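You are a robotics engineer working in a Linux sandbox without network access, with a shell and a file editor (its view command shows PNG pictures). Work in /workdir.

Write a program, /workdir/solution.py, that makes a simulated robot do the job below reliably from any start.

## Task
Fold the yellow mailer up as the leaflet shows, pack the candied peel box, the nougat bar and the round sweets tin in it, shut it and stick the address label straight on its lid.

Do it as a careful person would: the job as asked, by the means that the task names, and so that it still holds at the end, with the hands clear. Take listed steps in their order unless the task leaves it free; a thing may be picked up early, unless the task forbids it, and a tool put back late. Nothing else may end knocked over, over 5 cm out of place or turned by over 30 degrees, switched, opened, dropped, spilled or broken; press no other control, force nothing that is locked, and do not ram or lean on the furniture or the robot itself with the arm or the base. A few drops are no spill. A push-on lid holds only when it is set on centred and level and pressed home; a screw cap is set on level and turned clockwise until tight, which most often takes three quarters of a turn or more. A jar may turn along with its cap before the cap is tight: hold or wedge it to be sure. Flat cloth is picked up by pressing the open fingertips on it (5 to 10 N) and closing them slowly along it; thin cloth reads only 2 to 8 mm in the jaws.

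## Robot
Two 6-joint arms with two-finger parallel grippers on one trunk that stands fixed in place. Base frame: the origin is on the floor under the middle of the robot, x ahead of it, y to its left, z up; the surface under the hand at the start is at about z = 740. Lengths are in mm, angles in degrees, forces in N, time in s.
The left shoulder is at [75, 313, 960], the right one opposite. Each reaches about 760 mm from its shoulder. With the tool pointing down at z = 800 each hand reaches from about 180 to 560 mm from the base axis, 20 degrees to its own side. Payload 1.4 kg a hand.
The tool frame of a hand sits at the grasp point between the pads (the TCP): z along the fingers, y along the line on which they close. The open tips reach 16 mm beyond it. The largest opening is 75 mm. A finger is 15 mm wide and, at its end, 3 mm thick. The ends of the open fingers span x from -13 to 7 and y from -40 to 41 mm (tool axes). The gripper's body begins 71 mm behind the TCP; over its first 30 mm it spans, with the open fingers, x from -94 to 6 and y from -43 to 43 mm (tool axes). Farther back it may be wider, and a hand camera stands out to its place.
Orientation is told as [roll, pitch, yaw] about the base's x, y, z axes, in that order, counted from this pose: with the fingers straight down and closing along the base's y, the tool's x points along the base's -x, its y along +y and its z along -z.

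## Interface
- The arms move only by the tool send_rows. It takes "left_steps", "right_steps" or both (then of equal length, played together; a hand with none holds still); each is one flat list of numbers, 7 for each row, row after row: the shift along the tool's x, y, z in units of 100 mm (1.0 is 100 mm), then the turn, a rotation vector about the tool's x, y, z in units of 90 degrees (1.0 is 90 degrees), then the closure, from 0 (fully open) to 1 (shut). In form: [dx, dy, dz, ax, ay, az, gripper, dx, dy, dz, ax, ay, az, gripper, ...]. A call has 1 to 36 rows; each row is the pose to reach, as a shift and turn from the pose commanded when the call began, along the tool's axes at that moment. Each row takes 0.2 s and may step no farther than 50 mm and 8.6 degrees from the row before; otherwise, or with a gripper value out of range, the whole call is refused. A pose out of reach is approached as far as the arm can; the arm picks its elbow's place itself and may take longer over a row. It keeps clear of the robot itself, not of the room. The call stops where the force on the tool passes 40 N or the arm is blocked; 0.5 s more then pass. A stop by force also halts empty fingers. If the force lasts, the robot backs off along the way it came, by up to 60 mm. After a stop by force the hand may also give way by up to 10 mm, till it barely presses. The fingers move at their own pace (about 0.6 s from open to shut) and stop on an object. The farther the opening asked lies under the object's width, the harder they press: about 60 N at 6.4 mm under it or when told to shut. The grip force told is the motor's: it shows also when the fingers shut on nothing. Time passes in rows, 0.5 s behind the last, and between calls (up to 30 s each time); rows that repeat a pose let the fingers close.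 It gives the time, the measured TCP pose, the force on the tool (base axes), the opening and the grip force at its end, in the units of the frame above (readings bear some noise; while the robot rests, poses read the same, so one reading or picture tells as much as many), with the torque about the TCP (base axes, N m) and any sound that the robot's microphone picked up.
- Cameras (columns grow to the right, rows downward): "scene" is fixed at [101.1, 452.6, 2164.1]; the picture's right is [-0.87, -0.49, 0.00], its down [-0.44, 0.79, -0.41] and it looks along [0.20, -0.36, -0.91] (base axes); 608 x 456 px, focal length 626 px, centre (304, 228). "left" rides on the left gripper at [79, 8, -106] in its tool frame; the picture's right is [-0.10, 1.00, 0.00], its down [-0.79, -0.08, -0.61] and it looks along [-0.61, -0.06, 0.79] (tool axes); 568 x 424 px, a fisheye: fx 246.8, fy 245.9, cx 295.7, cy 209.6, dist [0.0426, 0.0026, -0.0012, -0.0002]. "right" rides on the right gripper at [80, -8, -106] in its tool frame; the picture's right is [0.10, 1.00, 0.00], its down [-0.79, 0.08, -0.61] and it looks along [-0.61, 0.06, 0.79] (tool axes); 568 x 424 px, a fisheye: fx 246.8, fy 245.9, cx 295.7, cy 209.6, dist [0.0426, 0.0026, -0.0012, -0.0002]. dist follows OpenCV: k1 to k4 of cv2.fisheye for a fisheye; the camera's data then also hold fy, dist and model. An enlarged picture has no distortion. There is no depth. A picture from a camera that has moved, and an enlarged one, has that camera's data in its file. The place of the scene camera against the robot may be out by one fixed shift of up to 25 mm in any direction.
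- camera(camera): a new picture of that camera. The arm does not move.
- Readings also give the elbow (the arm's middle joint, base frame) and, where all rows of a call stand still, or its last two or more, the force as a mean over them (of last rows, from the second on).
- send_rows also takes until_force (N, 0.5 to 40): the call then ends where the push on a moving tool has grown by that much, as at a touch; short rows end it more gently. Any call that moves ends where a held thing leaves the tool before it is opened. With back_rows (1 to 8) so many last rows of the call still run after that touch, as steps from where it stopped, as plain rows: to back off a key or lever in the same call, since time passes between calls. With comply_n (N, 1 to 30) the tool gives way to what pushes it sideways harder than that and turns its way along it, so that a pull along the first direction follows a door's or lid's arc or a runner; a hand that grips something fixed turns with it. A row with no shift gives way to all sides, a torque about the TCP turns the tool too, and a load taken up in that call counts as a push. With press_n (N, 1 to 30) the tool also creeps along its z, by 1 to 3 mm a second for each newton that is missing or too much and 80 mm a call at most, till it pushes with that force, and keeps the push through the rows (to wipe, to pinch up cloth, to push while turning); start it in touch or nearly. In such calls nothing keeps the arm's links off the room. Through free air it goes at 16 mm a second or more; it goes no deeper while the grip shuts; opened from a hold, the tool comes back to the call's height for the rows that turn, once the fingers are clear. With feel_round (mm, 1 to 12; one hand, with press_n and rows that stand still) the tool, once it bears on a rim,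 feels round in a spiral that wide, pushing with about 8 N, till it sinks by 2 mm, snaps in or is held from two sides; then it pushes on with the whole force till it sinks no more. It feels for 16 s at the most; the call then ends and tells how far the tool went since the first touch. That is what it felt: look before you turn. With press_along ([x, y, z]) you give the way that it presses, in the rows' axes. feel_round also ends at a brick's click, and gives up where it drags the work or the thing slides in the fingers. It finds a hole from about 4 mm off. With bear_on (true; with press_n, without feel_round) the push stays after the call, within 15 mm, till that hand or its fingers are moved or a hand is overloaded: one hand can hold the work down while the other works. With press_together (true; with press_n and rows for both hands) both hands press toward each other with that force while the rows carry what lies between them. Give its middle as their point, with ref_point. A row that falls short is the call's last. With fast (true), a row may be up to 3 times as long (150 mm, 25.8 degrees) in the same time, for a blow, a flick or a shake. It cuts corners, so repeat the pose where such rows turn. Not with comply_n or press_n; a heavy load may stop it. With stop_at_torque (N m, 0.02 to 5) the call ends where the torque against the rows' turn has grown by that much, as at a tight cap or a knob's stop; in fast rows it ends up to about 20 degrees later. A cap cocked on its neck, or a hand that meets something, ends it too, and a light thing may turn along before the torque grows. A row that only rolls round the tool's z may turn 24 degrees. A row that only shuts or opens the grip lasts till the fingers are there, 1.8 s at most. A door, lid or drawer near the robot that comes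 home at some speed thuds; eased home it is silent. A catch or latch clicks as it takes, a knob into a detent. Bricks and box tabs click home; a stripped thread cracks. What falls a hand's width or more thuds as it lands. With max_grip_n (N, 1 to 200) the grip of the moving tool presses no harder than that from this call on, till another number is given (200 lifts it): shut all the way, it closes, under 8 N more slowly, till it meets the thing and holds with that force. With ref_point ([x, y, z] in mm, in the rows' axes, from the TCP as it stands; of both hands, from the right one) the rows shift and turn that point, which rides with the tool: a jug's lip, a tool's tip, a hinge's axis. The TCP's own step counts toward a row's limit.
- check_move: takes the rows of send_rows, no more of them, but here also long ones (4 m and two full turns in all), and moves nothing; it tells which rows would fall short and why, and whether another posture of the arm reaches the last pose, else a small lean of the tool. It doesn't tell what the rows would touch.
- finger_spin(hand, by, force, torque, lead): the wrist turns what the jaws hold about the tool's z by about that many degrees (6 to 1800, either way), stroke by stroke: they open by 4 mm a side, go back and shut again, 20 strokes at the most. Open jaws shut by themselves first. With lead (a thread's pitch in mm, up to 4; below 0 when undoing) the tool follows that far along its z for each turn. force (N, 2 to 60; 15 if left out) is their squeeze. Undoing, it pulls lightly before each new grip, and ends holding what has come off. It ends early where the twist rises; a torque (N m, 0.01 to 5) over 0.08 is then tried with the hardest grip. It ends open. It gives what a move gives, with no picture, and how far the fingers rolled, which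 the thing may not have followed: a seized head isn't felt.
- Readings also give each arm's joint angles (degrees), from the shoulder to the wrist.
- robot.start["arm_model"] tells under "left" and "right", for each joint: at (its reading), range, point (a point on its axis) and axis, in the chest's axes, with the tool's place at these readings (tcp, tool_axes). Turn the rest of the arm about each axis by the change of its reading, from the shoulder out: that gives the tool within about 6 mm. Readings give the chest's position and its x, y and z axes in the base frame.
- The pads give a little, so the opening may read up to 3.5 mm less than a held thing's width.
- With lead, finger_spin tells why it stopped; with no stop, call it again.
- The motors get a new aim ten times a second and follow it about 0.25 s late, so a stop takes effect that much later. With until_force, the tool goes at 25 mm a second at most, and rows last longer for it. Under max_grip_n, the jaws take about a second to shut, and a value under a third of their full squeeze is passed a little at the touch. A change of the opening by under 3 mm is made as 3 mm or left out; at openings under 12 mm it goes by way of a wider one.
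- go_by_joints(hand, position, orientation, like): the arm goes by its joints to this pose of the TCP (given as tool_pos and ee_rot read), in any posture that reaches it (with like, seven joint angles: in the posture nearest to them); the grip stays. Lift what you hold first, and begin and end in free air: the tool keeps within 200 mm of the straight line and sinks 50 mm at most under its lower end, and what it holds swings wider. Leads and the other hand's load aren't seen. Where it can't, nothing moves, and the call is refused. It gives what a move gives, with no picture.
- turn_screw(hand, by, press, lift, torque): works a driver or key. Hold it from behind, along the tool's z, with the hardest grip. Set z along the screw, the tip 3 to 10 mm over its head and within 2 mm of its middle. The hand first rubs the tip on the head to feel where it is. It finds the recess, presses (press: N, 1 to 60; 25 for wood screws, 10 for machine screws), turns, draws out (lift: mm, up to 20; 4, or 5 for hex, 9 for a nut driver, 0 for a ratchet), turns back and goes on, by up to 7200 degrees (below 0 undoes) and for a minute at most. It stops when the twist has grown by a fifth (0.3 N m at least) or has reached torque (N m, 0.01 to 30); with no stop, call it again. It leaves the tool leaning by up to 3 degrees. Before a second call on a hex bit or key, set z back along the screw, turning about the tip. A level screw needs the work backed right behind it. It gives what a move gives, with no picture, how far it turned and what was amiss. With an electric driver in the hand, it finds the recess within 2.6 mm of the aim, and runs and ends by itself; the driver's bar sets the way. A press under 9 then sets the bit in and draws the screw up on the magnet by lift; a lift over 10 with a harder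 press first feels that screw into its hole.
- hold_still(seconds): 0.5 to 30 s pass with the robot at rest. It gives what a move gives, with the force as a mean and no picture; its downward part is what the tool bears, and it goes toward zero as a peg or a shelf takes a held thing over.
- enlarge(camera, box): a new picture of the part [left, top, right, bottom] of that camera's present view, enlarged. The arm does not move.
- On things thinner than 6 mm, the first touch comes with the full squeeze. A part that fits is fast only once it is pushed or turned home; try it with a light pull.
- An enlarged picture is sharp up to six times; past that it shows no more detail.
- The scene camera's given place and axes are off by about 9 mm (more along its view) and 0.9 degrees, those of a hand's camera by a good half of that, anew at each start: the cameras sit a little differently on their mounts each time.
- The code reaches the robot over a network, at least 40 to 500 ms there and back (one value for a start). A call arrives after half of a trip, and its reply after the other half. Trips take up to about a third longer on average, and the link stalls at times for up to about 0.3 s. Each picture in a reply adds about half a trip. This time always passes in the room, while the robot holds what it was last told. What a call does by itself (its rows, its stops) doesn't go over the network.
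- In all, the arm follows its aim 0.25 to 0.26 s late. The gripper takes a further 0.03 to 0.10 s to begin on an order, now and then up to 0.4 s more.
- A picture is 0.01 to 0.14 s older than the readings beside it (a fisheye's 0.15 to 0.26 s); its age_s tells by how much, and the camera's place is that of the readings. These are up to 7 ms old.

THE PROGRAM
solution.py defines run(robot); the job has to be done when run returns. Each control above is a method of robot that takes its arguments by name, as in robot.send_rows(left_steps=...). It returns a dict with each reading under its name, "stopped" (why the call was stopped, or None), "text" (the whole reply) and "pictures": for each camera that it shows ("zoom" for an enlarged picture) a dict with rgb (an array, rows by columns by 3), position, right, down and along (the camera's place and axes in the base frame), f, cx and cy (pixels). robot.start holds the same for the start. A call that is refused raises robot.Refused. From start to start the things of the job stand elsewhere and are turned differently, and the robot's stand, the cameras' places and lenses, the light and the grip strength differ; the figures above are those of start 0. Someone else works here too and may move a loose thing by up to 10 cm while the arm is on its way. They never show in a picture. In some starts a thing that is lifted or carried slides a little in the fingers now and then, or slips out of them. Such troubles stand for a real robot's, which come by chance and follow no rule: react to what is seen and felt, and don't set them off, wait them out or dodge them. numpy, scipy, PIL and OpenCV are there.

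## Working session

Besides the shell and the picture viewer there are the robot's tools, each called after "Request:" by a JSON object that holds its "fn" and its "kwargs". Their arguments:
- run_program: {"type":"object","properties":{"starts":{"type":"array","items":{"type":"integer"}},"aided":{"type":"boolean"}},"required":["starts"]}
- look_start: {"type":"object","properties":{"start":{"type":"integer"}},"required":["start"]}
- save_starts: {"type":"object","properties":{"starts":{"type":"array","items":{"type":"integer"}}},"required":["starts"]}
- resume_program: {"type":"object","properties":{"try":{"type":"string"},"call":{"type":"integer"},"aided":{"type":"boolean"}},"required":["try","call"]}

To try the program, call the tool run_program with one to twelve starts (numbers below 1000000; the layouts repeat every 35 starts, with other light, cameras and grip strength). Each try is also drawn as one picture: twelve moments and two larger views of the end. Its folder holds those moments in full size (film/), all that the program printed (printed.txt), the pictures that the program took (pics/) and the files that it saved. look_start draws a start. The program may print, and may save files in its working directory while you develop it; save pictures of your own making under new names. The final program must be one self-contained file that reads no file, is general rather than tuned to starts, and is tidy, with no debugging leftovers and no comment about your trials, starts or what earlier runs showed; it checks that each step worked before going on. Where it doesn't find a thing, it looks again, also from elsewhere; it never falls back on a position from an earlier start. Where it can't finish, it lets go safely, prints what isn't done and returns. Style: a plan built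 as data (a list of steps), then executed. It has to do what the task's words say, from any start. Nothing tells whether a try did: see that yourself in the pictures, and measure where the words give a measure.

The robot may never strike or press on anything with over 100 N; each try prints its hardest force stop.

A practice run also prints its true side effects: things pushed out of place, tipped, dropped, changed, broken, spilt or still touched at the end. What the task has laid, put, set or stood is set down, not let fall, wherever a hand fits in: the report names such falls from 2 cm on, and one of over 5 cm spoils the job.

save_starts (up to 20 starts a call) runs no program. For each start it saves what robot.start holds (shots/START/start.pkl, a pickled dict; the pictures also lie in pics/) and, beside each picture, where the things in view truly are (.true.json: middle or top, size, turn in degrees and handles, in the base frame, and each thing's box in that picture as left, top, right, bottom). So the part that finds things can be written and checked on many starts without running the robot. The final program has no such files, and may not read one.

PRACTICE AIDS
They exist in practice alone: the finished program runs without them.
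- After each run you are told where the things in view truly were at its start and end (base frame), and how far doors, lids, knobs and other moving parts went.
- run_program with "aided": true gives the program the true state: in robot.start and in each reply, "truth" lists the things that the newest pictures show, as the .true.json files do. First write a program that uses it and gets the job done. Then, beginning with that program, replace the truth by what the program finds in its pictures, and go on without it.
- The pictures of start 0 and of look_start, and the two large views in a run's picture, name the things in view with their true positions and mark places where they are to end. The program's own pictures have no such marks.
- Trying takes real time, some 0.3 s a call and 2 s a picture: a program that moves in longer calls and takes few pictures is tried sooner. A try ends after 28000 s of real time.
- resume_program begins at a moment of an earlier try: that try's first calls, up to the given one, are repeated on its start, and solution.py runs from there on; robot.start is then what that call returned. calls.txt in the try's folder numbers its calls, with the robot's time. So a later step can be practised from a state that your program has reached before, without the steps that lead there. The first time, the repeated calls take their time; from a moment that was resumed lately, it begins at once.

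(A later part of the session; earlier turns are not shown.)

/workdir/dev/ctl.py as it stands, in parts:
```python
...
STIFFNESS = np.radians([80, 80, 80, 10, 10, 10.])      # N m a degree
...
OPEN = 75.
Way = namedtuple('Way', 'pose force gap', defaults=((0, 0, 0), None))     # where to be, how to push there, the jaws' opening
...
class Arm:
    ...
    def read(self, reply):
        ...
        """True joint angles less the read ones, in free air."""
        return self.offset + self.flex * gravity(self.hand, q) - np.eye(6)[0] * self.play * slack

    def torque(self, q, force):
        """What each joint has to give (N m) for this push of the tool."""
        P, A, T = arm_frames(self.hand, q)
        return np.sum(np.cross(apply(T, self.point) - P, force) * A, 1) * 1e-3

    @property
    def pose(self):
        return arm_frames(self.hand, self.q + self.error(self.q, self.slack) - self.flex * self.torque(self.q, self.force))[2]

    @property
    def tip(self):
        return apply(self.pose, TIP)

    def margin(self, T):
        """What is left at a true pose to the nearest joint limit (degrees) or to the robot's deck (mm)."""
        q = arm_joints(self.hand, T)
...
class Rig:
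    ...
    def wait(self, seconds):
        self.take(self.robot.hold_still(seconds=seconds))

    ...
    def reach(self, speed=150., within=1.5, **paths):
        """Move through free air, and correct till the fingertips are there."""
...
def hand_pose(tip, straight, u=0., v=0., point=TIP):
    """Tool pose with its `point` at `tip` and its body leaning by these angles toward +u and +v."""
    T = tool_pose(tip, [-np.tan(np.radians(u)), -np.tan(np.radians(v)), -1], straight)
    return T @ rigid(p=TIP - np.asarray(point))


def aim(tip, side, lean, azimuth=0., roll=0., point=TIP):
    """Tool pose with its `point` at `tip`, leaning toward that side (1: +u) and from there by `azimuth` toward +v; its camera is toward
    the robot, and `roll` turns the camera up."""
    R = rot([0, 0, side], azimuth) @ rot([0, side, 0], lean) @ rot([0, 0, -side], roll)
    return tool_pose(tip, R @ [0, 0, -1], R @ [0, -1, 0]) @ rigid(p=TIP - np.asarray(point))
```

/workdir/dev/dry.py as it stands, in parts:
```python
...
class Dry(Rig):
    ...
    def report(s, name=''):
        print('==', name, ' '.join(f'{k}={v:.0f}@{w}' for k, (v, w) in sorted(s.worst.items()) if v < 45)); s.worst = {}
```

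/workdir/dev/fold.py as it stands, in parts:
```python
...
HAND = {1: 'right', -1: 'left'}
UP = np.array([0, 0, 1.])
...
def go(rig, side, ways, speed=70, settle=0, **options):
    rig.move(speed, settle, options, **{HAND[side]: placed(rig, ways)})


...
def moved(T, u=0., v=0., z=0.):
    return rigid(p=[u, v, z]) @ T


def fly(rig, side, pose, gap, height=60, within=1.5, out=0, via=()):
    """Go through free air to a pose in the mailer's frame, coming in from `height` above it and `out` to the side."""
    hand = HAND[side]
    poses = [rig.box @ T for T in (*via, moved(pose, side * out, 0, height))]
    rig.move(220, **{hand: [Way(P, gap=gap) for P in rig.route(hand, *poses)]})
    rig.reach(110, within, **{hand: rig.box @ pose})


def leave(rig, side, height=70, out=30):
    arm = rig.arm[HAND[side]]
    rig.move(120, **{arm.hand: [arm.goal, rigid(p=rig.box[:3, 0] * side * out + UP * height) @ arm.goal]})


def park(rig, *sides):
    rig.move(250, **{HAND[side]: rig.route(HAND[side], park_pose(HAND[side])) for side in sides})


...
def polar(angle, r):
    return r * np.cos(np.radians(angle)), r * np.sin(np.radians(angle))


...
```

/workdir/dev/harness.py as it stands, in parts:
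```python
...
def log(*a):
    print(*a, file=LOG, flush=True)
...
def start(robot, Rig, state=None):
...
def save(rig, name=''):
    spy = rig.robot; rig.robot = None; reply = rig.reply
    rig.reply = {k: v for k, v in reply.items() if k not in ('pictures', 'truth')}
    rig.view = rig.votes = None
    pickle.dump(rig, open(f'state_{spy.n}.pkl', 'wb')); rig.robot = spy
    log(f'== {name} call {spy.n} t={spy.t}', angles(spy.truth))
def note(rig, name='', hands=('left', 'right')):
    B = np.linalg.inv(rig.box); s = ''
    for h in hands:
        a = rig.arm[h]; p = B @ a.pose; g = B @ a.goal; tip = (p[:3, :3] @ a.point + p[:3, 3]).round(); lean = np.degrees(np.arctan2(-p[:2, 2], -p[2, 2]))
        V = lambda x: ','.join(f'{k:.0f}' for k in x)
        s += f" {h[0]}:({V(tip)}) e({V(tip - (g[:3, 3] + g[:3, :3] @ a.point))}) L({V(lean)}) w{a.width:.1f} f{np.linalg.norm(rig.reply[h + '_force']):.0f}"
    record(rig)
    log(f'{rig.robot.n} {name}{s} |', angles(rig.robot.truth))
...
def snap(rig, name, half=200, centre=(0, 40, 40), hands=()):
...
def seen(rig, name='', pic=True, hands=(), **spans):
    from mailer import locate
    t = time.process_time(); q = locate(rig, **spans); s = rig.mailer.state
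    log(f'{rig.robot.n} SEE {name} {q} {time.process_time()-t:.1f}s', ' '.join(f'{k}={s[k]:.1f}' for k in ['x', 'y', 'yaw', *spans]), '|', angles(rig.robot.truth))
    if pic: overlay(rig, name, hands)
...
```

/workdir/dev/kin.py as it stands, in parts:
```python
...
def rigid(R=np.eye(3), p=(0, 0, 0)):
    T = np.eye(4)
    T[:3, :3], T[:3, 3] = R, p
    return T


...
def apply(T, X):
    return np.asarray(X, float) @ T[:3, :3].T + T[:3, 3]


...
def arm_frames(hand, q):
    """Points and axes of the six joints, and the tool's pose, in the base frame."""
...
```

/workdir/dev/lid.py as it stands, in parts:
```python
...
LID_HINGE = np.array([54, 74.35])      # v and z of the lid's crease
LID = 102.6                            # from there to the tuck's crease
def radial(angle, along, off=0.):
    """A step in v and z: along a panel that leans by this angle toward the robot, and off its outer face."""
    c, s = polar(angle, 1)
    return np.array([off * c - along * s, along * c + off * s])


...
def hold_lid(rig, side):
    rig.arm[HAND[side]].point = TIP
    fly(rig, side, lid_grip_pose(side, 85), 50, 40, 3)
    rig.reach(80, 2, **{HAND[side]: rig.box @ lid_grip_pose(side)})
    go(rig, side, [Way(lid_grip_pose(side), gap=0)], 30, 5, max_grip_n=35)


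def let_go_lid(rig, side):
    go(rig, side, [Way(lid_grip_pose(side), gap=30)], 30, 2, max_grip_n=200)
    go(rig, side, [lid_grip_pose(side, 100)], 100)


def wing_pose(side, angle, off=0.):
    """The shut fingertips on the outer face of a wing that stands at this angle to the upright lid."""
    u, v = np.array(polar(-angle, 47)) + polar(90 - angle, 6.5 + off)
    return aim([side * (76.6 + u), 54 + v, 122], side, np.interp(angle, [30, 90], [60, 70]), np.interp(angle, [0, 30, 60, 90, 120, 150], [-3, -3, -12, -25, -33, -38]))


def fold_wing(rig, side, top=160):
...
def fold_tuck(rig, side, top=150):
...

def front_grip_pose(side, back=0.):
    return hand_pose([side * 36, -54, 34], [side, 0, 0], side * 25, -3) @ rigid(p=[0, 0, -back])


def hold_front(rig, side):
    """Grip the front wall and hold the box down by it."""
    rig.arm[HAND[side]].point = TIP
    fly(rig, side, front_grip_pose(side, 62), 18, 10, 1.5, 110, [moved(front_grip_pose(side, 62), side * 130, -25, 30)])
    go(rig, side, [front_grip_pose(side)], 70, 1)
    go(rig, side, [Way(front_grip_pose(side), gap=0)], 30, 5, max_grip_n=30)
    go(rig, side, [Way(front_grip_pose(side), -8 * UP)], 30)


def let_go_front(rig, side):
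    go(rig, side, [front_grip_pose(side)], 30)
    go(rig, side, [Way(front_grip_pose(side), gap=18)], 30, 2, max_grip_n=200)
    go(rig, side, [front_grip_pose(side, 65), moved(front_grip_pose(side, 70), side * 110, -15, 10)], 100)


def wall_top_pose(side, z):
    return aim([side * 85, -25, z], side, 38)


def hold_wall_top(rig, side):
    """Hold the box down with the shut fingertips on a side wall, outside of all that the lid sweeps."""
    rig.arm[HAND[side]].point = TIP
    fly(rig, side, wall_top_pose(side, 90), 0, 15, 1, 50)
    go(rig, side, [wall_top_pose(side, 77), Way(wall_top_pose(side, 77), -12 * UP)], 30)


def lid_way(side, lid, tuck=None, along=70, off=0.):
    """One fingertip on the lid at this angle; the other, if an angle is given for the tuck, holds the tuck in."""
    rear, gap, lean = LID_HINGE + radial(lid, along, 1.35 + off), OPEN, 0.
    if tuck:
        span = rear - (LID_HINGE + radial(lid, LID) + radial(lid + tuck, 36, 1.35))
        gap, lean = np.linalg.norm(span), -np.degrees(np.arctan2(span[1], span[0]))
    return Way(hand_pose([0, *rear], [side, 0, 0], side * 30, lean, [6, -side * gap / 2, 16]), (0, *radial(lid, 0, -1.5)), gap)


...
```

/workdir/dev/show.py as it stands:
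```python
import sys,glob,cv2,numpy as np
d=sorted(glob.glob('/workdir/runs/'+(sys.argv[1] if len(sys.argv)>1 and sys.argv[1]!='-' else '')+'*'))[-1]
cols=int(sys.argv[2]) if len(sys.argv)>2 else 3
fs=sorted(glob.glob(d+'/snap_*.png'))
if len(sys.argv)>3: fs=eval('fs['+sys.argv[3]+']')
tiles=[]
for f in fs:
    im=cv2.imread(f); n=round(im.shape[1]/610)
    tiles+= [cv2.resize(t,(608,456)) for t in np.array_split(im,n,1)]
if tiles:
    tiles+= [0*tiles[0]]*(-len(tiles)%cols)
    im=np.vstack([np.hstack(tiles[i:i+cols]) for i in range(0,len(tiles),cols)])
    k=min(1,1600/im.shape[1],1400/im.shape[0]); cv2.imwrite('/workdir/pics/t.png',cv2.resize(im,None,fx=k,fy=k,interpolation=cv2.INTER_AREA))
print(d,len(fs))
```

View /workdir/pics/t.png

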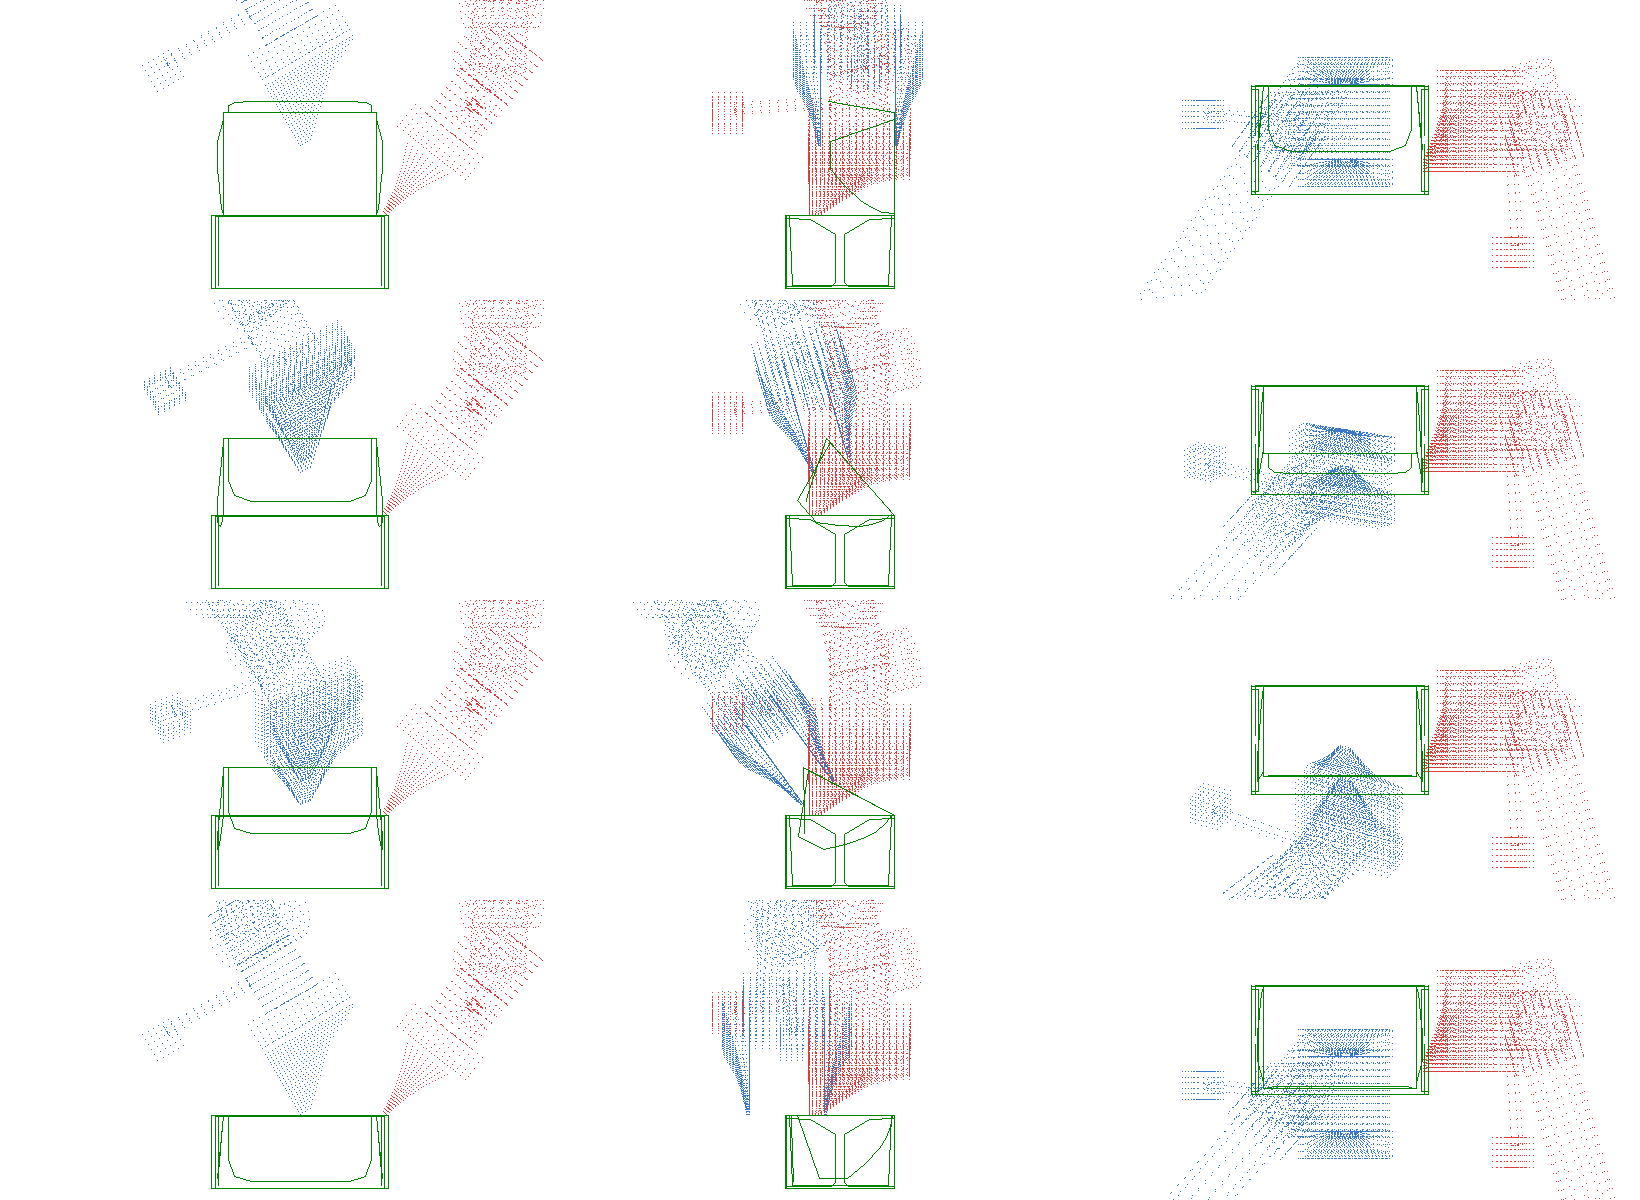

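```bash
cd /workdir; cat > solution.py <<'E'
import sys; sys.path.insert(0,'/workdir/dev')
from lid import *
from harness import *
def run(robot):
    rig=start(robot,Rig,('042',247))
    try:
        st=rig.mailer.state
        seen(rig,'box',B=2,lid=5,tuck=8,lW=15,rW=15)
        hold_lid(rig,-1); snap(rig,'held',150,(0,20,100)); save(rig)
        fold_wing(rig,1); snap(rig,'wing',150,(0,20,100)); save(rig)
        fold_tuck(rig,1); snap(rig,'tuck',150,(0,20,100)); save(rig)
        hold_front(rig,1); let_go_lid(rig,-1); snap(rig,'front',150,(0,20,100)); save(rig)
        fold_wing(rig,-1); let_go_front(rig,1); park(rig,1,-1); seen(rig,'wings',lid=15,tuck=30,lW=20,rW=20); save(rig)
    except Exception:
        log(traceback.format_exc())
E
```

```text
(no output)
```

Request:
{"fn": "resume_program", "kwargs": {"try": "042_start14", "call": 247, "aided": true}}

```text
start 14: the program ran to its end; ended at 780 s after 55 calls; force stops 0; side effects: none; picture: runs/043_start14/film.png
truly, at the start (base frame, mm): yellow mailer middle [435.0, -54.0, 741.0], turned -87.0 degrees; candied peel box middle [536.0, 330.0, 757.0], turned -19.0 degrees; yellow mailer inside top [439.0, -54.0, 743.0], turned -87.0 degrees; nougat bar middle [556.0, 408.0, 757.0], turned -12.0 degrees; round sweets tin middle [516.0, 253.0, 757.0], turned -15.0 degrees; address label middle [438.0, -421.0, 815.0], turned -90.0 degrees; yellow mailer right front ear middle [352.0, -168.0, 741.0], turned to -0.0 degrees (shut 90.0, open 0.0); yellow mailer front wall middle [345.0, -59.0, 741.0], turned to 0.0 degrees (shut 90.0, open 0.0); yellow mailer right outer wall middle [442.0, -179.0, 741.0], turned to -0.0 degrees (shut 90.0, open 0.0); yellow mailer right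 wall top middle [444.0, -219.0, 741.0], turned to 0.0 degrees (shut 90.0, open 0.0); yellow mailer left front ear middle [340.0, 50.0, 741.0], turned to -0.0 degrees (shut 90.0, open 0.0); yellow mailer right inner wall middle [446.0, -258.0, 741.0], turned to 0.0 degrees (shut 90.0, open 0.0); yellow mailer right back ear middle [530.0, -158.0, 741.0], turned to 0.0 degrees (shut 90.0, open 0.0); yellow mailer back wall middle [525.0, -49.0, 741.0], turned to -0.0 degrees (shut 90.0, open 0.0); yellow mailer left outer wall middle [428.0, 70.0, 741.0], turned to -0.0 degrees (shut 90.0, open 0.0); yellow mailer left wall top middle [426.0, 110.0, 741.0], turned to 0.0 degrees (shut 90.0, open 0.0)
truly, at the end (base frame, mm): yellow mailer middle [411.0, 20.0, 741.0], turned -89.0 degrees; candied peel box middle [536.0, 330.0, 757.0], turned -19.0 degrees; yellow mailer inside top [415.0, 20.0, 743.0], turned -89.0 degrees; nougat bar middle [556.0, 408.0, 757.0], turned -12.0 degrees; round sweets tin middle [516.0, 253.0, 757.0], turned -15.0 degrees; address label middle [438.0, -421.0, 815.0], turned -90.0 degrees; label feeder middle [481.0, -421.0, 777.0], turned -90.0 degrees; order board middle [536.0, 330.0, 744.0], turned -15.0 degrees; yellow mailer left lid wing middle [442.0, 111.0, 867.0], turned to 60.0 degrees (shut 90.0, open 0.0); yellow mailer left wall top middle [409.0, 105.0, 815.0], turned to 88.2 degrees (shut 90.0, open 0.0); yellow mailer left front ear middle [379.0, 104.0, 777.0], turned to 89.5 degrees (shut 90.0, open 0.0); yellow mailer left outer wall middle [409.0, 108.0, 778.0], turned to 89.6 degrees (shut 90.0, open 0.0)
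truly, parts that move: yellow mailer right front ear turns from 90 (shut) to 0 (open) degrees: -0 at the start, -0 to 92.1 on the way, 89.5 at the end; yellow mailer front wall turns from 90 (shut) to 0 (open) degrees: 0 at the start, 0 to 89.6 on the way, 89 at the end; yellow mailer right outer wall turns from 90 (shut) to 0 (open) degrees: -0 at the start, -0 to 90.4 on the way, 89.7 at the end; yellow mailer right wall top turns from 90 (shut) to 0 (open) degrees: 0 at the start, 0 to 83.3 on the way, 82.2 at the end; yellow mailer left front ear turns from 90 (shut) to 0 (open) degrees: -0 at the start, -0 to 89.5 on the way, 89.5 at the end; yellow mailer right inner wall turns from 90 (shut) to 0 (open) degrees: 0 at the start, 0 to 134.5 on the way, 97.2 at the end; yellow mailer right back ear turns from 90 (shut) to 0 (open) degrees: 0 at the start, 0 to 90.1 on the way, 89.5 at the end; yellow mailer back wall turns from 90 (shut) to 0 (open) degrees: -0 at the start, -0 to 90.4 on the way, 89.1 at the end
```

```bash
cd /workdir; cat $(ls -d runs/* | tail -1)/log.txt | sed 's/ \(l\|r\)\(O\|T\|I\|be\|fe\)=[0-9]*//g'; python3 dev/show.py - 3
```

```text
248 SEE box (212, 308) 0.3s x=402.3 y=13.5 yaw=-88.6 B=88.3 lid=-1.0 tuck=-1.0 lW=1.6 rW=0.3 | box=408,17,-88,t0
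256 held l:(-59,54,141) e(1,0,1) L(-66,1) w2.3 f1 r:(476,-191,295) e(-3,-1,-1) L(0,1) w34.3 f2 | B=90 F=89 box=408,17,-88,t0
==  call 256 t=670.7 B=90 F=89 box=408,17,-88,t0
263 wing 40 r:(118,28,119) e(1,-1,-3) L(61,-11) w0.0 f5 | box=406,18,-90,t0 rW=36
264 wing 80 r:(90,3,122) e(-1,-6,-0) L(67,-39) w0.0 f3 | box=409,19,-88,t0 rW=21
265 wing 120 r:(59,10,121) e(0,-0,-1) L(66,-56) w0.0 f1 | box=410,19,-88,t0 rW=17
266 wing 160 r:(40,39,125) e(5,7,3) L(65,-60) w0.0 f3 | box=413,22,-87,t0
267 wing top r:(40,39,125) e(5,7,3) L(65,-61) w0.0 f4 | box=413,22,-87,t0
268 wing off r:(176,-5,124) e(0,13,2) L(64,-29) w0.0 f3 | B=90 box=413,22,-87,t0 rW=9.3
269 wing l:(-63,56,140) e(-3,2,-0) L(-66,-0) w2.3 f2 r:(176,-5,124) e(0,13,2) L(64,-29) w0.0 f3 | B=90 box=413,22,-87,t0 rW=9.3
==  call 269 t=700.8 B=90 box=413,22,-87,t0 rW=9.3
273 tuck 40 l:(-61,52,141) e(-1,-2,1) L(-66,1) w2.3 f5 r:(21,40,212) e(6,14,-3) L(44,3) w0.0 f8 | B=90 box=406,20,-91,t0 lW=1.9 lid=2.8 rW=9.3 tuck flap=13
274 tuck 80 l:(-61,52,140) e(-1,-2,-0) L(-66,1) w2.7 f4 r:(18,36,202) e(3,28,13) L(46,-6) w0.0 f7 | B=90 box=406,20,-91,t0 lW=2.0 lid=3.4 rW=9.3 tuck flap=24
275 tuck 120 l:(-61,52,140) e(-1,-2,-0) L(-66,1) w2.3 f3 r:(14,43,184) e(-1,31,28) L(48,-19) w0.0 f6 | B=90 box=406,20,-91,t0 lW=2.0 lid=3.1 rW=9.3 tuck flap=40
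276 tuck 150 l:(-62,54,141) e(-2,0,1) L(-66,0) w2.3 f1 r:(13,55,171) e(-2,28,33) L(49,-23) w0.0 f10 | B=90 box=406,20,-90,t1 lW=2.0 lid=2.8 rW=9.3 tuck flap=50
277 tuck top l:(-62,54,140) e(-2,0,-0) L(-66,0) w2.3 f2 r:(13,56,171) e(-2,29,33) L(49,-23) w0.0 f9 | B=90 box=406,20,-90,t1 lW=2.0 lid=2.8 rW=9.3 tuck flap=50
278 tuck off l:(-60,53,141) e(0,-1,1) L(-66,1) w2.3 f1 r:(136,16,233) e(1,5,-3) L(45,2) w0.0 f2 | B=90 box=406,18,-89,t0 rW=9.4 tuck flap=28
279 tuck l:(-60,53,141) e(0,-1,1) L(-66,1) w2.3 f1 r:(136,16,233) e(1,5,-3) L(45,2) w0.0 f2 | B=90 box=406,18,-89,t0 rW=9.4 tuck flap=28
==  call 279 t=727.6 B=90 box=406,18,-89,t0 rW=9.4 tuck flap=28
   !282 send_rows None ['the right forearm leant on something, up to 6 N']
287 front l:(-152,59,181) e(-1,5,0) L(-65,-2) w30.4 f3 r:(32,-51,36) e(-4,3,2) L(26,-4) w2.3 f8 | B=90 F=88 box=412,22,-88,t2
==  call 287 t=741.8 B=90 F=88 box=412,22,-88,t2
292 wing 40 l:(-119,27,120) e(-2,-2,-2) L(-60,-11) w0.0 f5 | F=90 box=411,22,-88,t3 lW=43
293 wing 80 l:(-92,-1,116) e(-1,-10,-6) L(-66,-38) w0.0 f4 | F=89 box=413,20,-88,t3 lW=71
294 wing 120 l:(-58,2,117) e(1,-8,-5) L(-66,-53) w0.0 f2 | F=89 box=413,20,-89,t3 lW=100
295 wing 160 l:(-34,22,115) e(1,-10,-7) L(-64,-56) w0.0 f5 | F=87 box=414,19,-89,t1 lW=126 lid=-9.5
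296 wing top l:(-35,22,115) e(-0,-10,-7) L(-64,-56) w0.0 f3 | F=87 box=414,19,-89,t0 lW=126 lid=-9.5
297 wing off l:(-178,-10,123) e(-2,8,1) L(-64,-26) w0.0 f3 | B=89 F=89 box=413,19,-89,t3 lW=60
302 SEE wings (179, 284) 0.3s x=405.3 y=16.3 yaw=-89.3 lid=-2.0 tuck=170.9 lW=62.4 rW=89.7 | box=411,20,-89,t0 lW=60
==  call 302 t=779.3 box=411,20,-89,t0 lW=60
/workdir/runs/043_start14 6
```

View /workdir/pics/t.png

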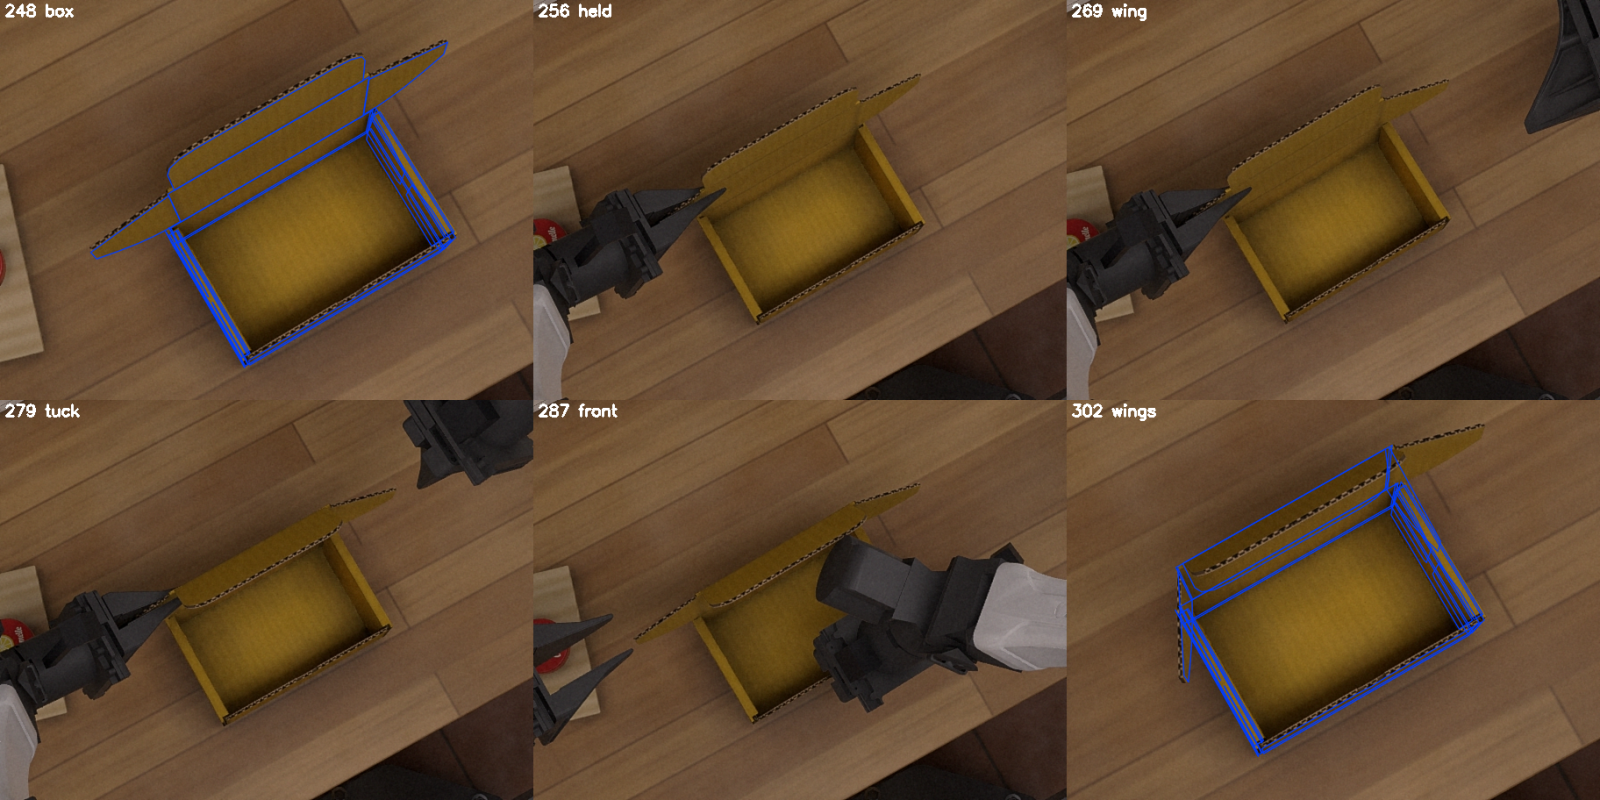

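```bash
cd /workdir/dev
python3 - <<'E'
s=open('lid.py').read()
a=s.index('def wing_pose'); b=s.index('def front_grip_pose')
s=s[:a]+'''def bend(rig, side, pose, normal, angles, force):
    """Sweep a flap round its crease, pushing as hard as the fingertip's lag shows it to be needed."""
    arm = rig.arm[HAND[side]]
    for part in angles:
        go(rig, side, [Way(pose(a), force * normal(a)) for a in part], 60, 2)
        way = rig.box[:3, :3] @ normal(part[-1])
        lag = (apply(arm.goal, arm.point) - apply(arm.pose, arm.point)) @ way
        force = np.clip(force + 0.7 * lag / arm.softness(way), 1, 9)
        note(rig, f'bend {part[-1]} lag {lag:.0f} F {force:.1f}', [arm.hand])


def squeeze_flap(rig, side, at, gap, seconds):
    """With one finger behind the lid and the other on a flap, shut the jaws so far that the flap keeps a square fold."""
    arm = rig.arm[HAND[side]]
    go(rig, side, [Way(at(g), gap=g) for g in np.linspace(40, gap, 4)], 25, 2, max_grip_n=30); note(rig, 'squeezed')
    rig.wait(seconds); note(rig, 'dwelt', [arm.hand])


def wing_hand(side, u, v, y):
    """The jaws across the upright lid, reaching in from the side; `y` tells which point between them goes to u and v."""
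    return aim([side * u, v, 132], side, 62, 3, 82, [0, side * y, 16])


def fold_wing(rig, side, gap=15, seconds=6):
    arm, wide = rig.arm[HAND[side]], 58
    at = lambda a, off=0.: wing_hand(side, *(np.add([76.6, 54], polar(-a, 41)) + polar(90 - a, 4.5 + off)), -wide / 2 - 1.2)
    arm.point = np.array([0, -side * (wide / 2 + 1.2), 16])
    fly(rig, side, moved(at(0, 14), side * 40), wide, 10, 4, 20)
    rig.reach(90, 2.5, **{arm.hand: rig.box @ at(0, 14)})
    bend(rig, side, at, lambda a: np.array([*polar(-90 - a, 1), 0]) * [side, 1, 1], ((0, 15, 30), (45, 60), (75, 90), (105, 125)), 2.5)
    squeeze_flap(rig, side, lambda g: wing_hand(side, np.interp(g, [15, 40], [42, 48]), 56.5, g / 2), gap, seconds)
    go(rig, side, [Way(wing_hand(side, u, 60, g / 2), gap=g) for u, g in ((48, 44), (80, 48), (125, 48), (185, 48))], 80, max_grip_n=200); note(rig, 'wing off', [arm.hand])
    rig.mailer.state['rW' if side > 0 else 'lW'] = 85


def tuck_hand(side, v, z, y, lean=0.):
    """The jaws across the lid, reaching down on it; `y` tells which point between them goes to v and z."""
    return hand_pose([side * 10, v, z], [side, 0, 0], side * 40, lean, [0, -side * y, 16])


def fold_tuck(rig, side, gap=19, seconds=6):
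    arm, ridge = rig.arm[HAND[side]], LID_HINGE + [0, LID]
    wide = 60
    at = lambda a, off=0.: tuck_hand(side, *ridge + radial(a, 45, 4 + off), -wide / 2 - 1.2, np.interp(a, [0, 60], [-3, 0]))
    arm.point = np.array([0, side * (wide / 2 + 1.2), 16])
    fly(rig, side, at(0, 14), wide, 5, 2.5, 85)
    bend(rig, side, at, lambda a: np.array([0, *radial(a, 0, -1)]), ((0, 10, 20), (35, 50), (65, 80), (95, 110), (125,)), 3.5)
    squeeze_flap(rig, side, lambda g: tuck_hand(side, 56.5, ridge[1] - np.interp(g, [19, 40], [38, 30]), g / 2), gap, seconds)
    go(rig, side, [Way(tuck_hand(side, 60, z, g / 2), gap=g) for z, g in ((147, 44), (180, 50), (222, 50))], 80, max_grip_n=200)
    leave(rig, side, 0, 130); note(rig, 'tuck off', [arm.hand])
    rig.mailer.state['tuck'] = 78


'''+s[b:]
s=s.replace("side * 25, -3) @","side * 25) @")
s=s.replace("aim([side * 85, -25, z], side, 38)","aim([side * 85, -5, z], side, 38)").replace("-12 * UP)], 30)","-20 * UP)], 30)")
a=s.index('def lid_way')
s=s[:a]+'''def lid_way(side, lid, tuck=None, along=70, off=0., gap=OPEN):
    """One fingertip on the lid at this angle; the other, if an angle is given for the tuck, holds the tuck in."""
    rear, lean = LID_HINGE + radial(lid, along, 1.35 + off), 0.
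    if tuck:
        span = rear - (LID_HINGE + radial(lid, LID) + radial(lid + tuck, 36, 1.35))
        gap, lean = np.linalg.norm(span), -np.degrees(np.arctan2(span[1], span[0]))
    return Way(hand_pose([-side * 5, *rear], [side, 0, 0], side * 30, lean, [6, -side * gap / 2, 16]), (0, *radial(lid, -1.5, -np.interp(lid, [0, 15], [0, 3]))), gap)


def shut_lid(rig, side):
    arm = rig.arm[HAND[side]]
    arm.point = np.array([6, 0, 16.])
    way = lambda *a, **k: lid_way(side, *a, **k)
    fly(rig, side, way(0, along=135, off=6, gap=54).pose, 54, 0, 2, 90)
    go(rig, side, [way(0, along=100, off=6, gap=54), way(0, along=72, off=3, gap=50)], 60, 1); note(rig, 'astride')
    for part in ([way(0, gap=44), way(10, gap=42), way(20, 124)], [way(30, 122), way(41, 121)], [way(51, 121)], [way(62, 119)]):
        go(rig, side, part, 50, 1); note(rig, 'lid')
    snap(rig, '62', 150, (0, 20, 80))
    T = way(62, 119)
    go(rig, side, [Way(hand_pose([-side * 5, *(LID_HINGE + radial(64, 70, 1.35))], [side, 0, 0], side * 30, -8, [6, -side * 34, 16]), T.force, 68)], 50, 1); note(rig, 'lid')
    for part in ([way(70), way(80)], [way(90)]):
        go(rig, side, part, 50, 1); note(rig, 'lid')
'''
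open('lid.py','w').write(s)
s=open('ctl.py').read()
s=s.replace('''    @property
    def pose(self):
        return arm_frames(self.hand, self.q + self.error''','''    def softness(self, way):
        """How far (mm) the tool gives to a newton along this direction."""
        return np.radians(np.sum(self.torque(self.q, way) ** 2 * (1 / STIFFNESS + self.flex))) * 1e3

    @property
    def pose(self):
        return arm_frames(self.hand, self.q + self.error''')
open('ctl.py','w').write(s)
E
cat > /tmp/d.py <<'E'
import sys; sys.path.insert(0,'/workdir/dev')
from dry import *
from lid import *
full=dict(F=90,B=90,lO=90,lT=90,lI=90,rO=90,rT=90,rI=90,lfe=90,lbe=90,rfe=90,rbe=90)
for x,y in ((403,14),(385,20),(390,0),(390,35)):
    r=Dry(x,y,near=4,quiet=x<400,**full)
    hold_lid(r,-1); r.report('hold_lid')
    fold_tuck(r,1); r.report('tuck')
    fold_wing(r,1); r.report('wing')
    hold_front(r,1); r.report('front')
    let_go_lid(r,-1); r.report('letgo')
    fold_wing(r,-1); r.report('wing')
    let_go_front(r,1); hold_wall_top(r,1); r.report('top')
    shut_lid(r,-1); r.report('shut')
print(r.arm['left'].softness(np.array([1.,0,0])))
for s in (1,-1): print(wing_hand(s,0,0,20)[:3,3], tuck_hand(s,0,0,20)[:3,3])
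E
python3 /tmp/d.py
```

```text
hold_lid:21 l-lW:2[5-5/6]z-60
hold_lid:22 l-lW:-1[0-2/3]z4 l-lid:-1[2-2/3]z16
== hold_lid ml=14@hold_lid:21
bend:34 r-tuck:-1[0-1/3]z-14
bend:34 r-tuck:2[1-1/2]z-60
bend:34 r-tuck:1[0-1/2]z-60
bend:34 r-tuck:1[0-0/1]z-68
squeeze_flap:44 r-tuck:-1[0-5/6]z-88 r-lid:1[2-5/6]z16
fold_tuck:78 r-tuck:-1[0-3/6]z-60
== tuck mr=14@fold_tuck:75
bend:34 r-rW:-1[0-1/3]z1
bend:34 r-rW:-1[1-2/3]z-60
squeeze_flap:44 r-rW:-1[0-5/6]z-60 r-lid:0[2-5/6]z16
fold_wing:61 r-lid:2[0-2/11]z16 r-rW:-1[0-7/11]z-68
== wing mr=16@squeeze_flap:44
hold_front:90 r-tuck:-1[3-5/6]z-60
hold_front:91 r-tuck:-1[0-2/5]z-88 r-rW:0[0-4/5]z-81
hold_front:92 r-F:-1[0-0/1]z-14 r-rW:1[0-0/1]z-81
hold_front:93 r-F:-1[0-1/2]z-14 r-rW:1[0-1/2]z-81
== front mr=28@hold_front:90
let_go_lid:26 l-lW:2[0-1/2]z-60
== letgo ml=14@let_go_lid:26
bend:34 l-lW:-1[0-1/3]z1
bend:34 l-lW:-1[1-2/3]z-60
squeeze_flap:44 l-lW:-1[0-5/6]z-60 l-lid:0[2-5/6]z16
fold_wing:61 l-lid:2[0-2/11]z16 l-lW:-1[0-7/11]z-68
== wing arms=43@squeeze_flap:44 ml=10@fold_wing:57
let_go_front:97 r-F:-1[0-1/2]z-14 r-rW:1[0-1/2]z-81
let_go_front:98 r-rW:1[0-0/1]z-81
let_go_front:99 r-tuck:-1[0-3/9]z-88 r-rW:0[0-1/9]z-75
hold_wall_top:110 r-rO:0[1-7/8]z16 r-rT:-0[1-7/8]z16 r-rI:3[2-7/8]z16
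== top mr=36@let_go_front:99
shut_lid:127 l-tuck:-1[1-5/6]z-2 l-lid:3[5-5/6]z16
shut_lid:129 l-lid:-1[0-1/3]z7 l-tuck:-1[0-2/3]z-29
shut_lid:129 l-tuck:-1[0-5/6]z-35
shut_lid:129 l-tuck:-1[0-3/4]z-32
shut_lid:129 l-tuck:-1[0-0/4]z-60
shut_lid:132 l-tuck:-1[3-8/9]z-44
shut_lid:134 l-tuck:-1[0-3/4]z-68
shut_lid:134 l-tuck:-1[0-1/2]z-50
== shut arms=44@shut_lid:134 ml=20@shut_lid:126
== hold_lid ml=14@hold_lid:20
== tuck mr=14@fold_tuck:75
== wing mr=14@squeeze_flap:44
== front mr=29@hold_front:90
== letgo ml=15@let_go_lid:26
== wing arms=43@squeeze_flap:44 ml=12@fold_wing:57
== top mr=32@let_go_front:99
== shut arms=44@shut_lid:134 ml=21@shut_lid:126
== hold_lid ml=8@hold_lid:22
== tuck mr=14@fold_tuck:75
== wing mr=17@fold_wing:57
== front mr=26@hold_front:90
== letgo ml=8@let_go_lid:26
== wing arms=43@squeeze_flap:44 ml=17@fold_wing:57
== top mr=32@let_go_front:99
== shut arms=44@shut_lid:134 ml=24@shut_lid:126
== hold_lid ml=13@hold_lid:20
== tuck mr=14@fold_tuck:75
== wing mr=10@squeeze_flap:44
== front mr=28@hold_front:90
== letgo ml=20@let_go_lid:27
== wing arms=43@squeeze_flap:44 ml=7@fold_wing:57
== top mr=34@let_go_front:99
== shut arms=44@shut_lid:134 ml=16@shut_lid:126
7.882807335089152
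[ 16.4 -19.  137.1] [ 20.3 -20.   12.3]
[-16.4 -19.  137.1] [-20.3 -20.   12.3]
```

```bash
cd /workdir/dev; python3 - <<'E'
s=open('lid.py').read()
s=s.replace("return hand_pose([side * 36, -54, 34], [side, 0, 0], side * 25) @ rigid(p=[0, 0, -back])","return hand_pose([side * (18 + back / 3), -54, 36 + back], [side, 0, 0], side * 25, -min(back / 3, 12))")
s=s.replace("front_grip_pose(side, 62), 18, 10, 1.5, 110, [moved(front_grip_pose(side, 62), side * 130, -25, 30)])","front_grip_pose(side, 50), 24, 5, 1.5, 60, [moved(front_grip_pose(side, 50), side * 140, -15, 30)])")
s=s.replace("go(rig, side, [front_grip_pose(side)], 70, 1)","go(rig, side, [front_grip_pose(side, 30), front_grip_pose(side)], 70, 1)")
s=s.replace("[Way(front_grip_pose(side), gap=18)]","[Way(front_grip_pose(side), gap=24)]")
s=s.replace("[front_grip_pose(side, 65), moved(front_grip_pose(side, 70), side * 110, -15, 10)]","[front_grip_pose(side, 30), front_grip_pose(side, 55), moved(front_grip_pose(side, 60), side * 130, -15, 10)]")
open('lid.py','w').write(s)
E
python3 /tmp/d.py | head -40 | grep -i 'front\|wing a'
cd ..; cat > solution.py <<'E'
import sys; sys.path.insert(0,'/workdir/dev')
from lid import *
from harness import *
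def run(robot):
    rig=start(robot,Rig,('043',256))
    try:
        st=rig.mailer.state
        fold_tuck(rig,1); snap(rig,'tuck',150,(0,20,100)); save(rig)
        fold_wing(rig,1); snap(rig,'wing',150,(0,20,100)); save(rig)
        hold_front(rig,1); let_go_lid(rig,-1); snap(rig,'front',150,(0,20,100)); save(rig)
        fold_wing(rig,-1); let_go_front(rig,1); park(rig,1,-1); seen(rig,'wings',lid=15,tuck=30,lW=20,rW=20); save(rig)
    except Exception:
        log(traceback.format_exc())
E
cat > lg.sh <<'E'
cat $(ls -d /workdir/runs/* | tail -1)/log.txt | sed 's/ \(l\|r\)\(O\|T\|I\|be\|fe\)=[0-9]*//g'
E
```

```text
hold_front:92 r-F:-1[1-1/2]z16
hold_front:93 r-F:-1[0-1/2]z16
== front mr=25@hold_front:90
== wing arms=32@squeeze_flap:44 ml=10@fold_wing:57
let_go_front:97 r-F:-1[0-1/2]z16
== top mr=24@let_go_front:99
```

Request:
{"fn": "resume_program", "kwargs": {"try": "043_start14", "call": 256, "aided": true}}

```text
start 14: the program ran to its end; ended at 795 s after 53 calls; force stops 0; side effects: none; picture: runs/044_start14/film.png
truly, at the start (base frame, mm): yellow mailer middle [435.0, -54.0, 741.0], turned -87.0 degrees; candied peel box middle [536.0, 330.0, 757.0], turned -19.0 degrees; yellow mailer inside top [439.0, -54.0, 743.0], turned -87.0 degrees; nougat bar middle [556.0, 408.0, 757.0], turned -12.0 degrees; round sweets tin middle [516.0, 253.0, 757.0], turned -15.0 degrees; address label middle [438.0, -421.0, 815.0], turned -90.0 degrees; yellow mailer right front ear middle [352.0, -168.0, 741.0], turned to -0.0 degrees (shut 90.0, open 0.0); yellow mailer front wall middle [345.0, -59.0, 741.0], turned to 0.0 degrees (shut 90.0, open 0.0); yellow mailer right outer wall middle [442.0, -179.0, 741.0], turned to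 -0.0 degrees (shut 90.0, open 0.0); yellow mailer right wall top middle [444.0, -219.0, 741.0], turned to 0.0 degrees (shut 90.0, open 0.0); yellow mailer left front ear middle [340.0, 50.0, 741.0], turned to -0.0 degrees (shut 90.0, open 0.0); yellow mailer right inner wall middle [446.0, -258.0, 741.0], turned to 0.0 degrees (shut 90.0, open 0.0); yellow mailer right back ear middle [530.0, -158.0, 741.0], turned to 0.0 degrees (shut 90.0, open 0.0); yellow mailer back wall middle [525.0, -49.0, 741.0], turned to -0.0 degrees (shut 90.0, open 0.0); yellow mailer left outer wall middle [428.0, 70.0, 741.0], turned to -0.0 degrees (shut 90.0, open 0.0); yellow mailer left wall top middle [426.0, 110.0, 741.0], turned to 0.0 degrees (shut 90.0, open 0.0)
truly, at the end (base frame, mm): yellow mailer middle [409.0, 25.0, 741.0], turned -88.0 degrees; candied peel box middle [536.0, 330.0, 757.0], turned -19.0 degrees; yellow mailer inside top [413.0, 25.0, 743.0], turned -88.0 degrees; nougat bar middle [556.0, 408.0, 757.0], turned -12.0 degrees; round sweets tin middle [516.0, 253.0, 757.0], turned -15.0 degrees; address label middle [438.0, -421.0, 815.0], turned -90.0 degrees; label feeder middle [481.0, -421.0, 777.0], turned -90.0 degrees; order board middle [536.0, 330.0, 744.0], turned -15.0 degrees; yellow mailer left wall top middle [405.0, 110.0, 815.0], turned to 88.2 degrees (shut 90.0, open 0.0); yellow mailer left lid wing middle [432.0, 99.0, 866.0], turned to 98.5 degrees (shut 90.0, open 0.0); yellow mailer left front ear middle [375.0, 109.0, 777.0], turned to 89.5 degrees (shut 90.0, open 0.0); yellow mailer left outer wall middle [405.0, 113.0, 778.0], turned to 89.6 degrees (shut 90.0, open 0.0); yellow mailer left inner wall middle [405.0, 106.0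, 779.0], turned to 91.3 degrees (shut 90.0, open 0.0)
truly, parts that move: yellow mailer right front ear turns from 90 (shut) to 0 (open) degrees: -0 at the start, -0 to 89.5 on the way, 89.5 at the end; yellow mailer front wall turns from 90 (shut) to 0 (open) degrees: 0 at the start, 0 to 91 on the way, 89.9 at the end; yellow mailer right outer wall turns from 90 (shut) to 0 (open) degrees: -0 at the start, -0 to 89.7 on the way, 89.7 at the end; yellow mailer right wall top turns from 90 (shut) to 0 (open) degrees: 0 at the start, 0 to 82.3 on the way, 82.1 at the end; yellow mailer left front ear turns from 90 (shut) to 0 (open) degrees: -0 at the start, -0 to 89.5 on the way, 89.5 at the end; yellow mailer right inner wall turns from 90 (shut) to 0 (open) degrees: 0 at the start, 0 to 97.2 on the way, 97.2 at the end; yellow mailer right back ear turns from 90 (shut) to 0 (open) degrees: 0 at the start, 0 to 89.5 on the way, 89.5 at the end; yellow mailer back wall turns from 90 (shut) to 0 (open) degrees: -0 at the start, -0 to 91.1 on the way, 90.4 at the end
```

```bash
cd /workdir; sh lg.sh; python3 dev/show.py - 2
```

```text
260 bend 20 lag -4 F 3.2 r:(12,42,211) e(2,-0,-10) L(39,-0) w60.1 f8 | B=90 F=89 box=406,18,-90,t0 lid=2.6 tuck flap=15
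261 bend 50 lag 10 F 4.1 r:(12,36,210) e(2,14,1) L(40,-3) w60.1 f9 | B=90 F=89 box=405,18,-91,t0 lid=3.3 tuck flap=18
262 bend 80 lag 15 F 5.8 r:(10,37,199) e(-0,27,10) L(42,-6) w59.7 f9 | B=90 F=89 box=405,18,-91,t0 lW=1.7 lid=3.5 tuck flap=24
263 bend 110 lag 6 F 6.6 r:(11,42,183) e(1,32,18) L(42,-8) w60.1 f12 | B=90 F=89 box=405,19,-91,t0 lW=1.9 lid=3.5 tuck flap=27
264 bend 125 lag -16 F 4.2 r:(12,51,160) e(2,36,6) L(40,-9) w60.1 f8 | B=91 box=406,19,-91,t0 lW=2.4 lid=3.1 tuck flap=33
265 squeezed l:(-59,50,140) e(1,-4,-0) L(-66,2) w2.3 f3 r:(11,40,152) e(1,24,13) L(41,-6) w18.3 f4 | B=91 box=405,19,-91,t0 lW=2.2 lid=2.2 tuck flap=22
266 dwelt r:(11,40,152) e(1,24,13) L(41,-6) w18.3 f5 | B=91 box=405,19,-91,t0 lW=2.2 lid=2.2 tuck flap=22
268 tuck off r:(140,10,219) e(0,6,-3) L(39,-0) w49.1 f3 | B=91 F=90 box=402,18,-89,t1 tuck flap=13
269 tuck l:(-59,50,141) e(1,-4,1) L(-66,3) w2.3 f2 r:(140,10,219) e(0,6,-3) L(39,-0) w49.1 f3 | B=91 F=90 box=402,18,-89,t1 tuck flap=13
==  call 269 t=700.8 B=91 F=90 box=402,18,-89,t1 tuck flap=13
274 bend 30 lag -2 F 2.2 r:(115,35,132) e(1,-2,-0) L(62,6) w56.9 f6 | B=90 box=400,19,-91,t0 rW=16 tuck flap=13
275 bend 60 lag 1 F 2.4 r:(102,21,132) e(1,0,-0) L(62,5) w57.3 f5 | box=401,21,-90,t1 rW=47 tuck flap=13
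276 bend 90 lag 0 F 2.5 r:(81,14,133) e(-0,1,1) L(62,5) w57.3 f6 | box=402,21,-90,t0 rW=81 tuck flap=13
277 bend 125 lag 1 F 2.8 r:(59,19,135) e(2,1,3) L(63,5) w57.3 f2 | box=406,24,-88,t0 rW=115 tuck flap=13
278 squeezed l:(-64,54,141) e(-4,0,1) L(-66,1) w2.3 f2 r:(52,21,128) e(6,2,1) L(61,4) w14.0 f4 | box=410,25,-88,t0 rW=152 tuck flap=13
279 dwelt r:(52,21,128) e(6,2,1) L(61,4) w14.0 f4 | box=410,25,-88,t0 rW=152 tuck flap=13
280 wing off r:(190,11,130) e(-1,4,5) L(63,4) w47.6 f4 | B=90 box=410,25,-88,t0 rW=90 tuck flap=13
281 wing l:(-64,54,141) e(-4,0,1) L(-66,1) w2.3 f3 r:(190,11,130) e(-1,4,5) L(63,4) w47.6 f4 | B=90 box=410,25,-88,t0 rW=90 tuck flap=13
==  call 281 t=732.6 B=90 box=410,25,-88,t0 rW=90 tuck flap=13
290 front l:(-152,59,180) e(-1,5,-1) L(-65,-2) w30.0 f4 r:(15,-53,37) e(-3,1,1) L(25,-0) w2.3 f10 | B=90 F=90 box=409,25,-88,t0 rW=90
==  call 290 t=753.2 B=90 F=90 box=409,25,-88,t0 rW=90
298 bend 30 lag -2 F 2.1 l:(-115,35,125) e(-1,-2,-7) L(-62,6) w57.3 f6 | B=91 F=91 box=408,25,-87,t2 lW=30 rW=90
299 bend 60 lag -3 F 1.4 l:(-101,16,126) e(-0,-5,-6) L(-62,8) w57.7 f5 | F=91 box=408,25,-87,t1 lW=73
300 bend 90 lag -2 F 1.0 l:(-79,9,127) e(2,-4,-5) L(-62,7) w57.7 f4 | F=90 box=408,25,-88,t0 lW=105
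301 bend 125 lag 1 F 1.4 l:(-56,15,130) e(1,-3,-2) L(-62,7) w57.7 f3 | B=90 F=90 box=408,25,-88,t0 lW=131 lid=-2.0 tuck flap=9.1
302 squeezed l:(-48,17,126) e(-2,-2,-1) L(-62,6) w13.3 f3 r:(15,-54,37) e(-3,0,1) L(25,-0) w2.3 f11 | B=90 F=90 box=408,25,-88,t0 lW=167 lid=1.7 tuck flap=9.2
303 dwelt l:(-48,17,126) e(-2,-2,-1) L(-62,7) w13.3 f3 | B=90 F=90 box=409,25,-88,t0 lW=167 tuck flap=9.3
304 wing off l:(-190,5,125) e(1,-2,-0) L(-62,5) w48.4 f3 | B=90 F=90 box=409,25,-88,t0 lW=98 rW=90
309 SEE wings (187, 285) 0.3s x=402.6 y=23.4 yaw=-88.6 lid=2.8 tuck=73.2 lW=83.7 rW=88.1 | box=409,25,-88,t0 lW=98
==  call 309 t=794.2 box=409,25,-88,t0 lW=98
/workdir/runs/044_start14 4
```

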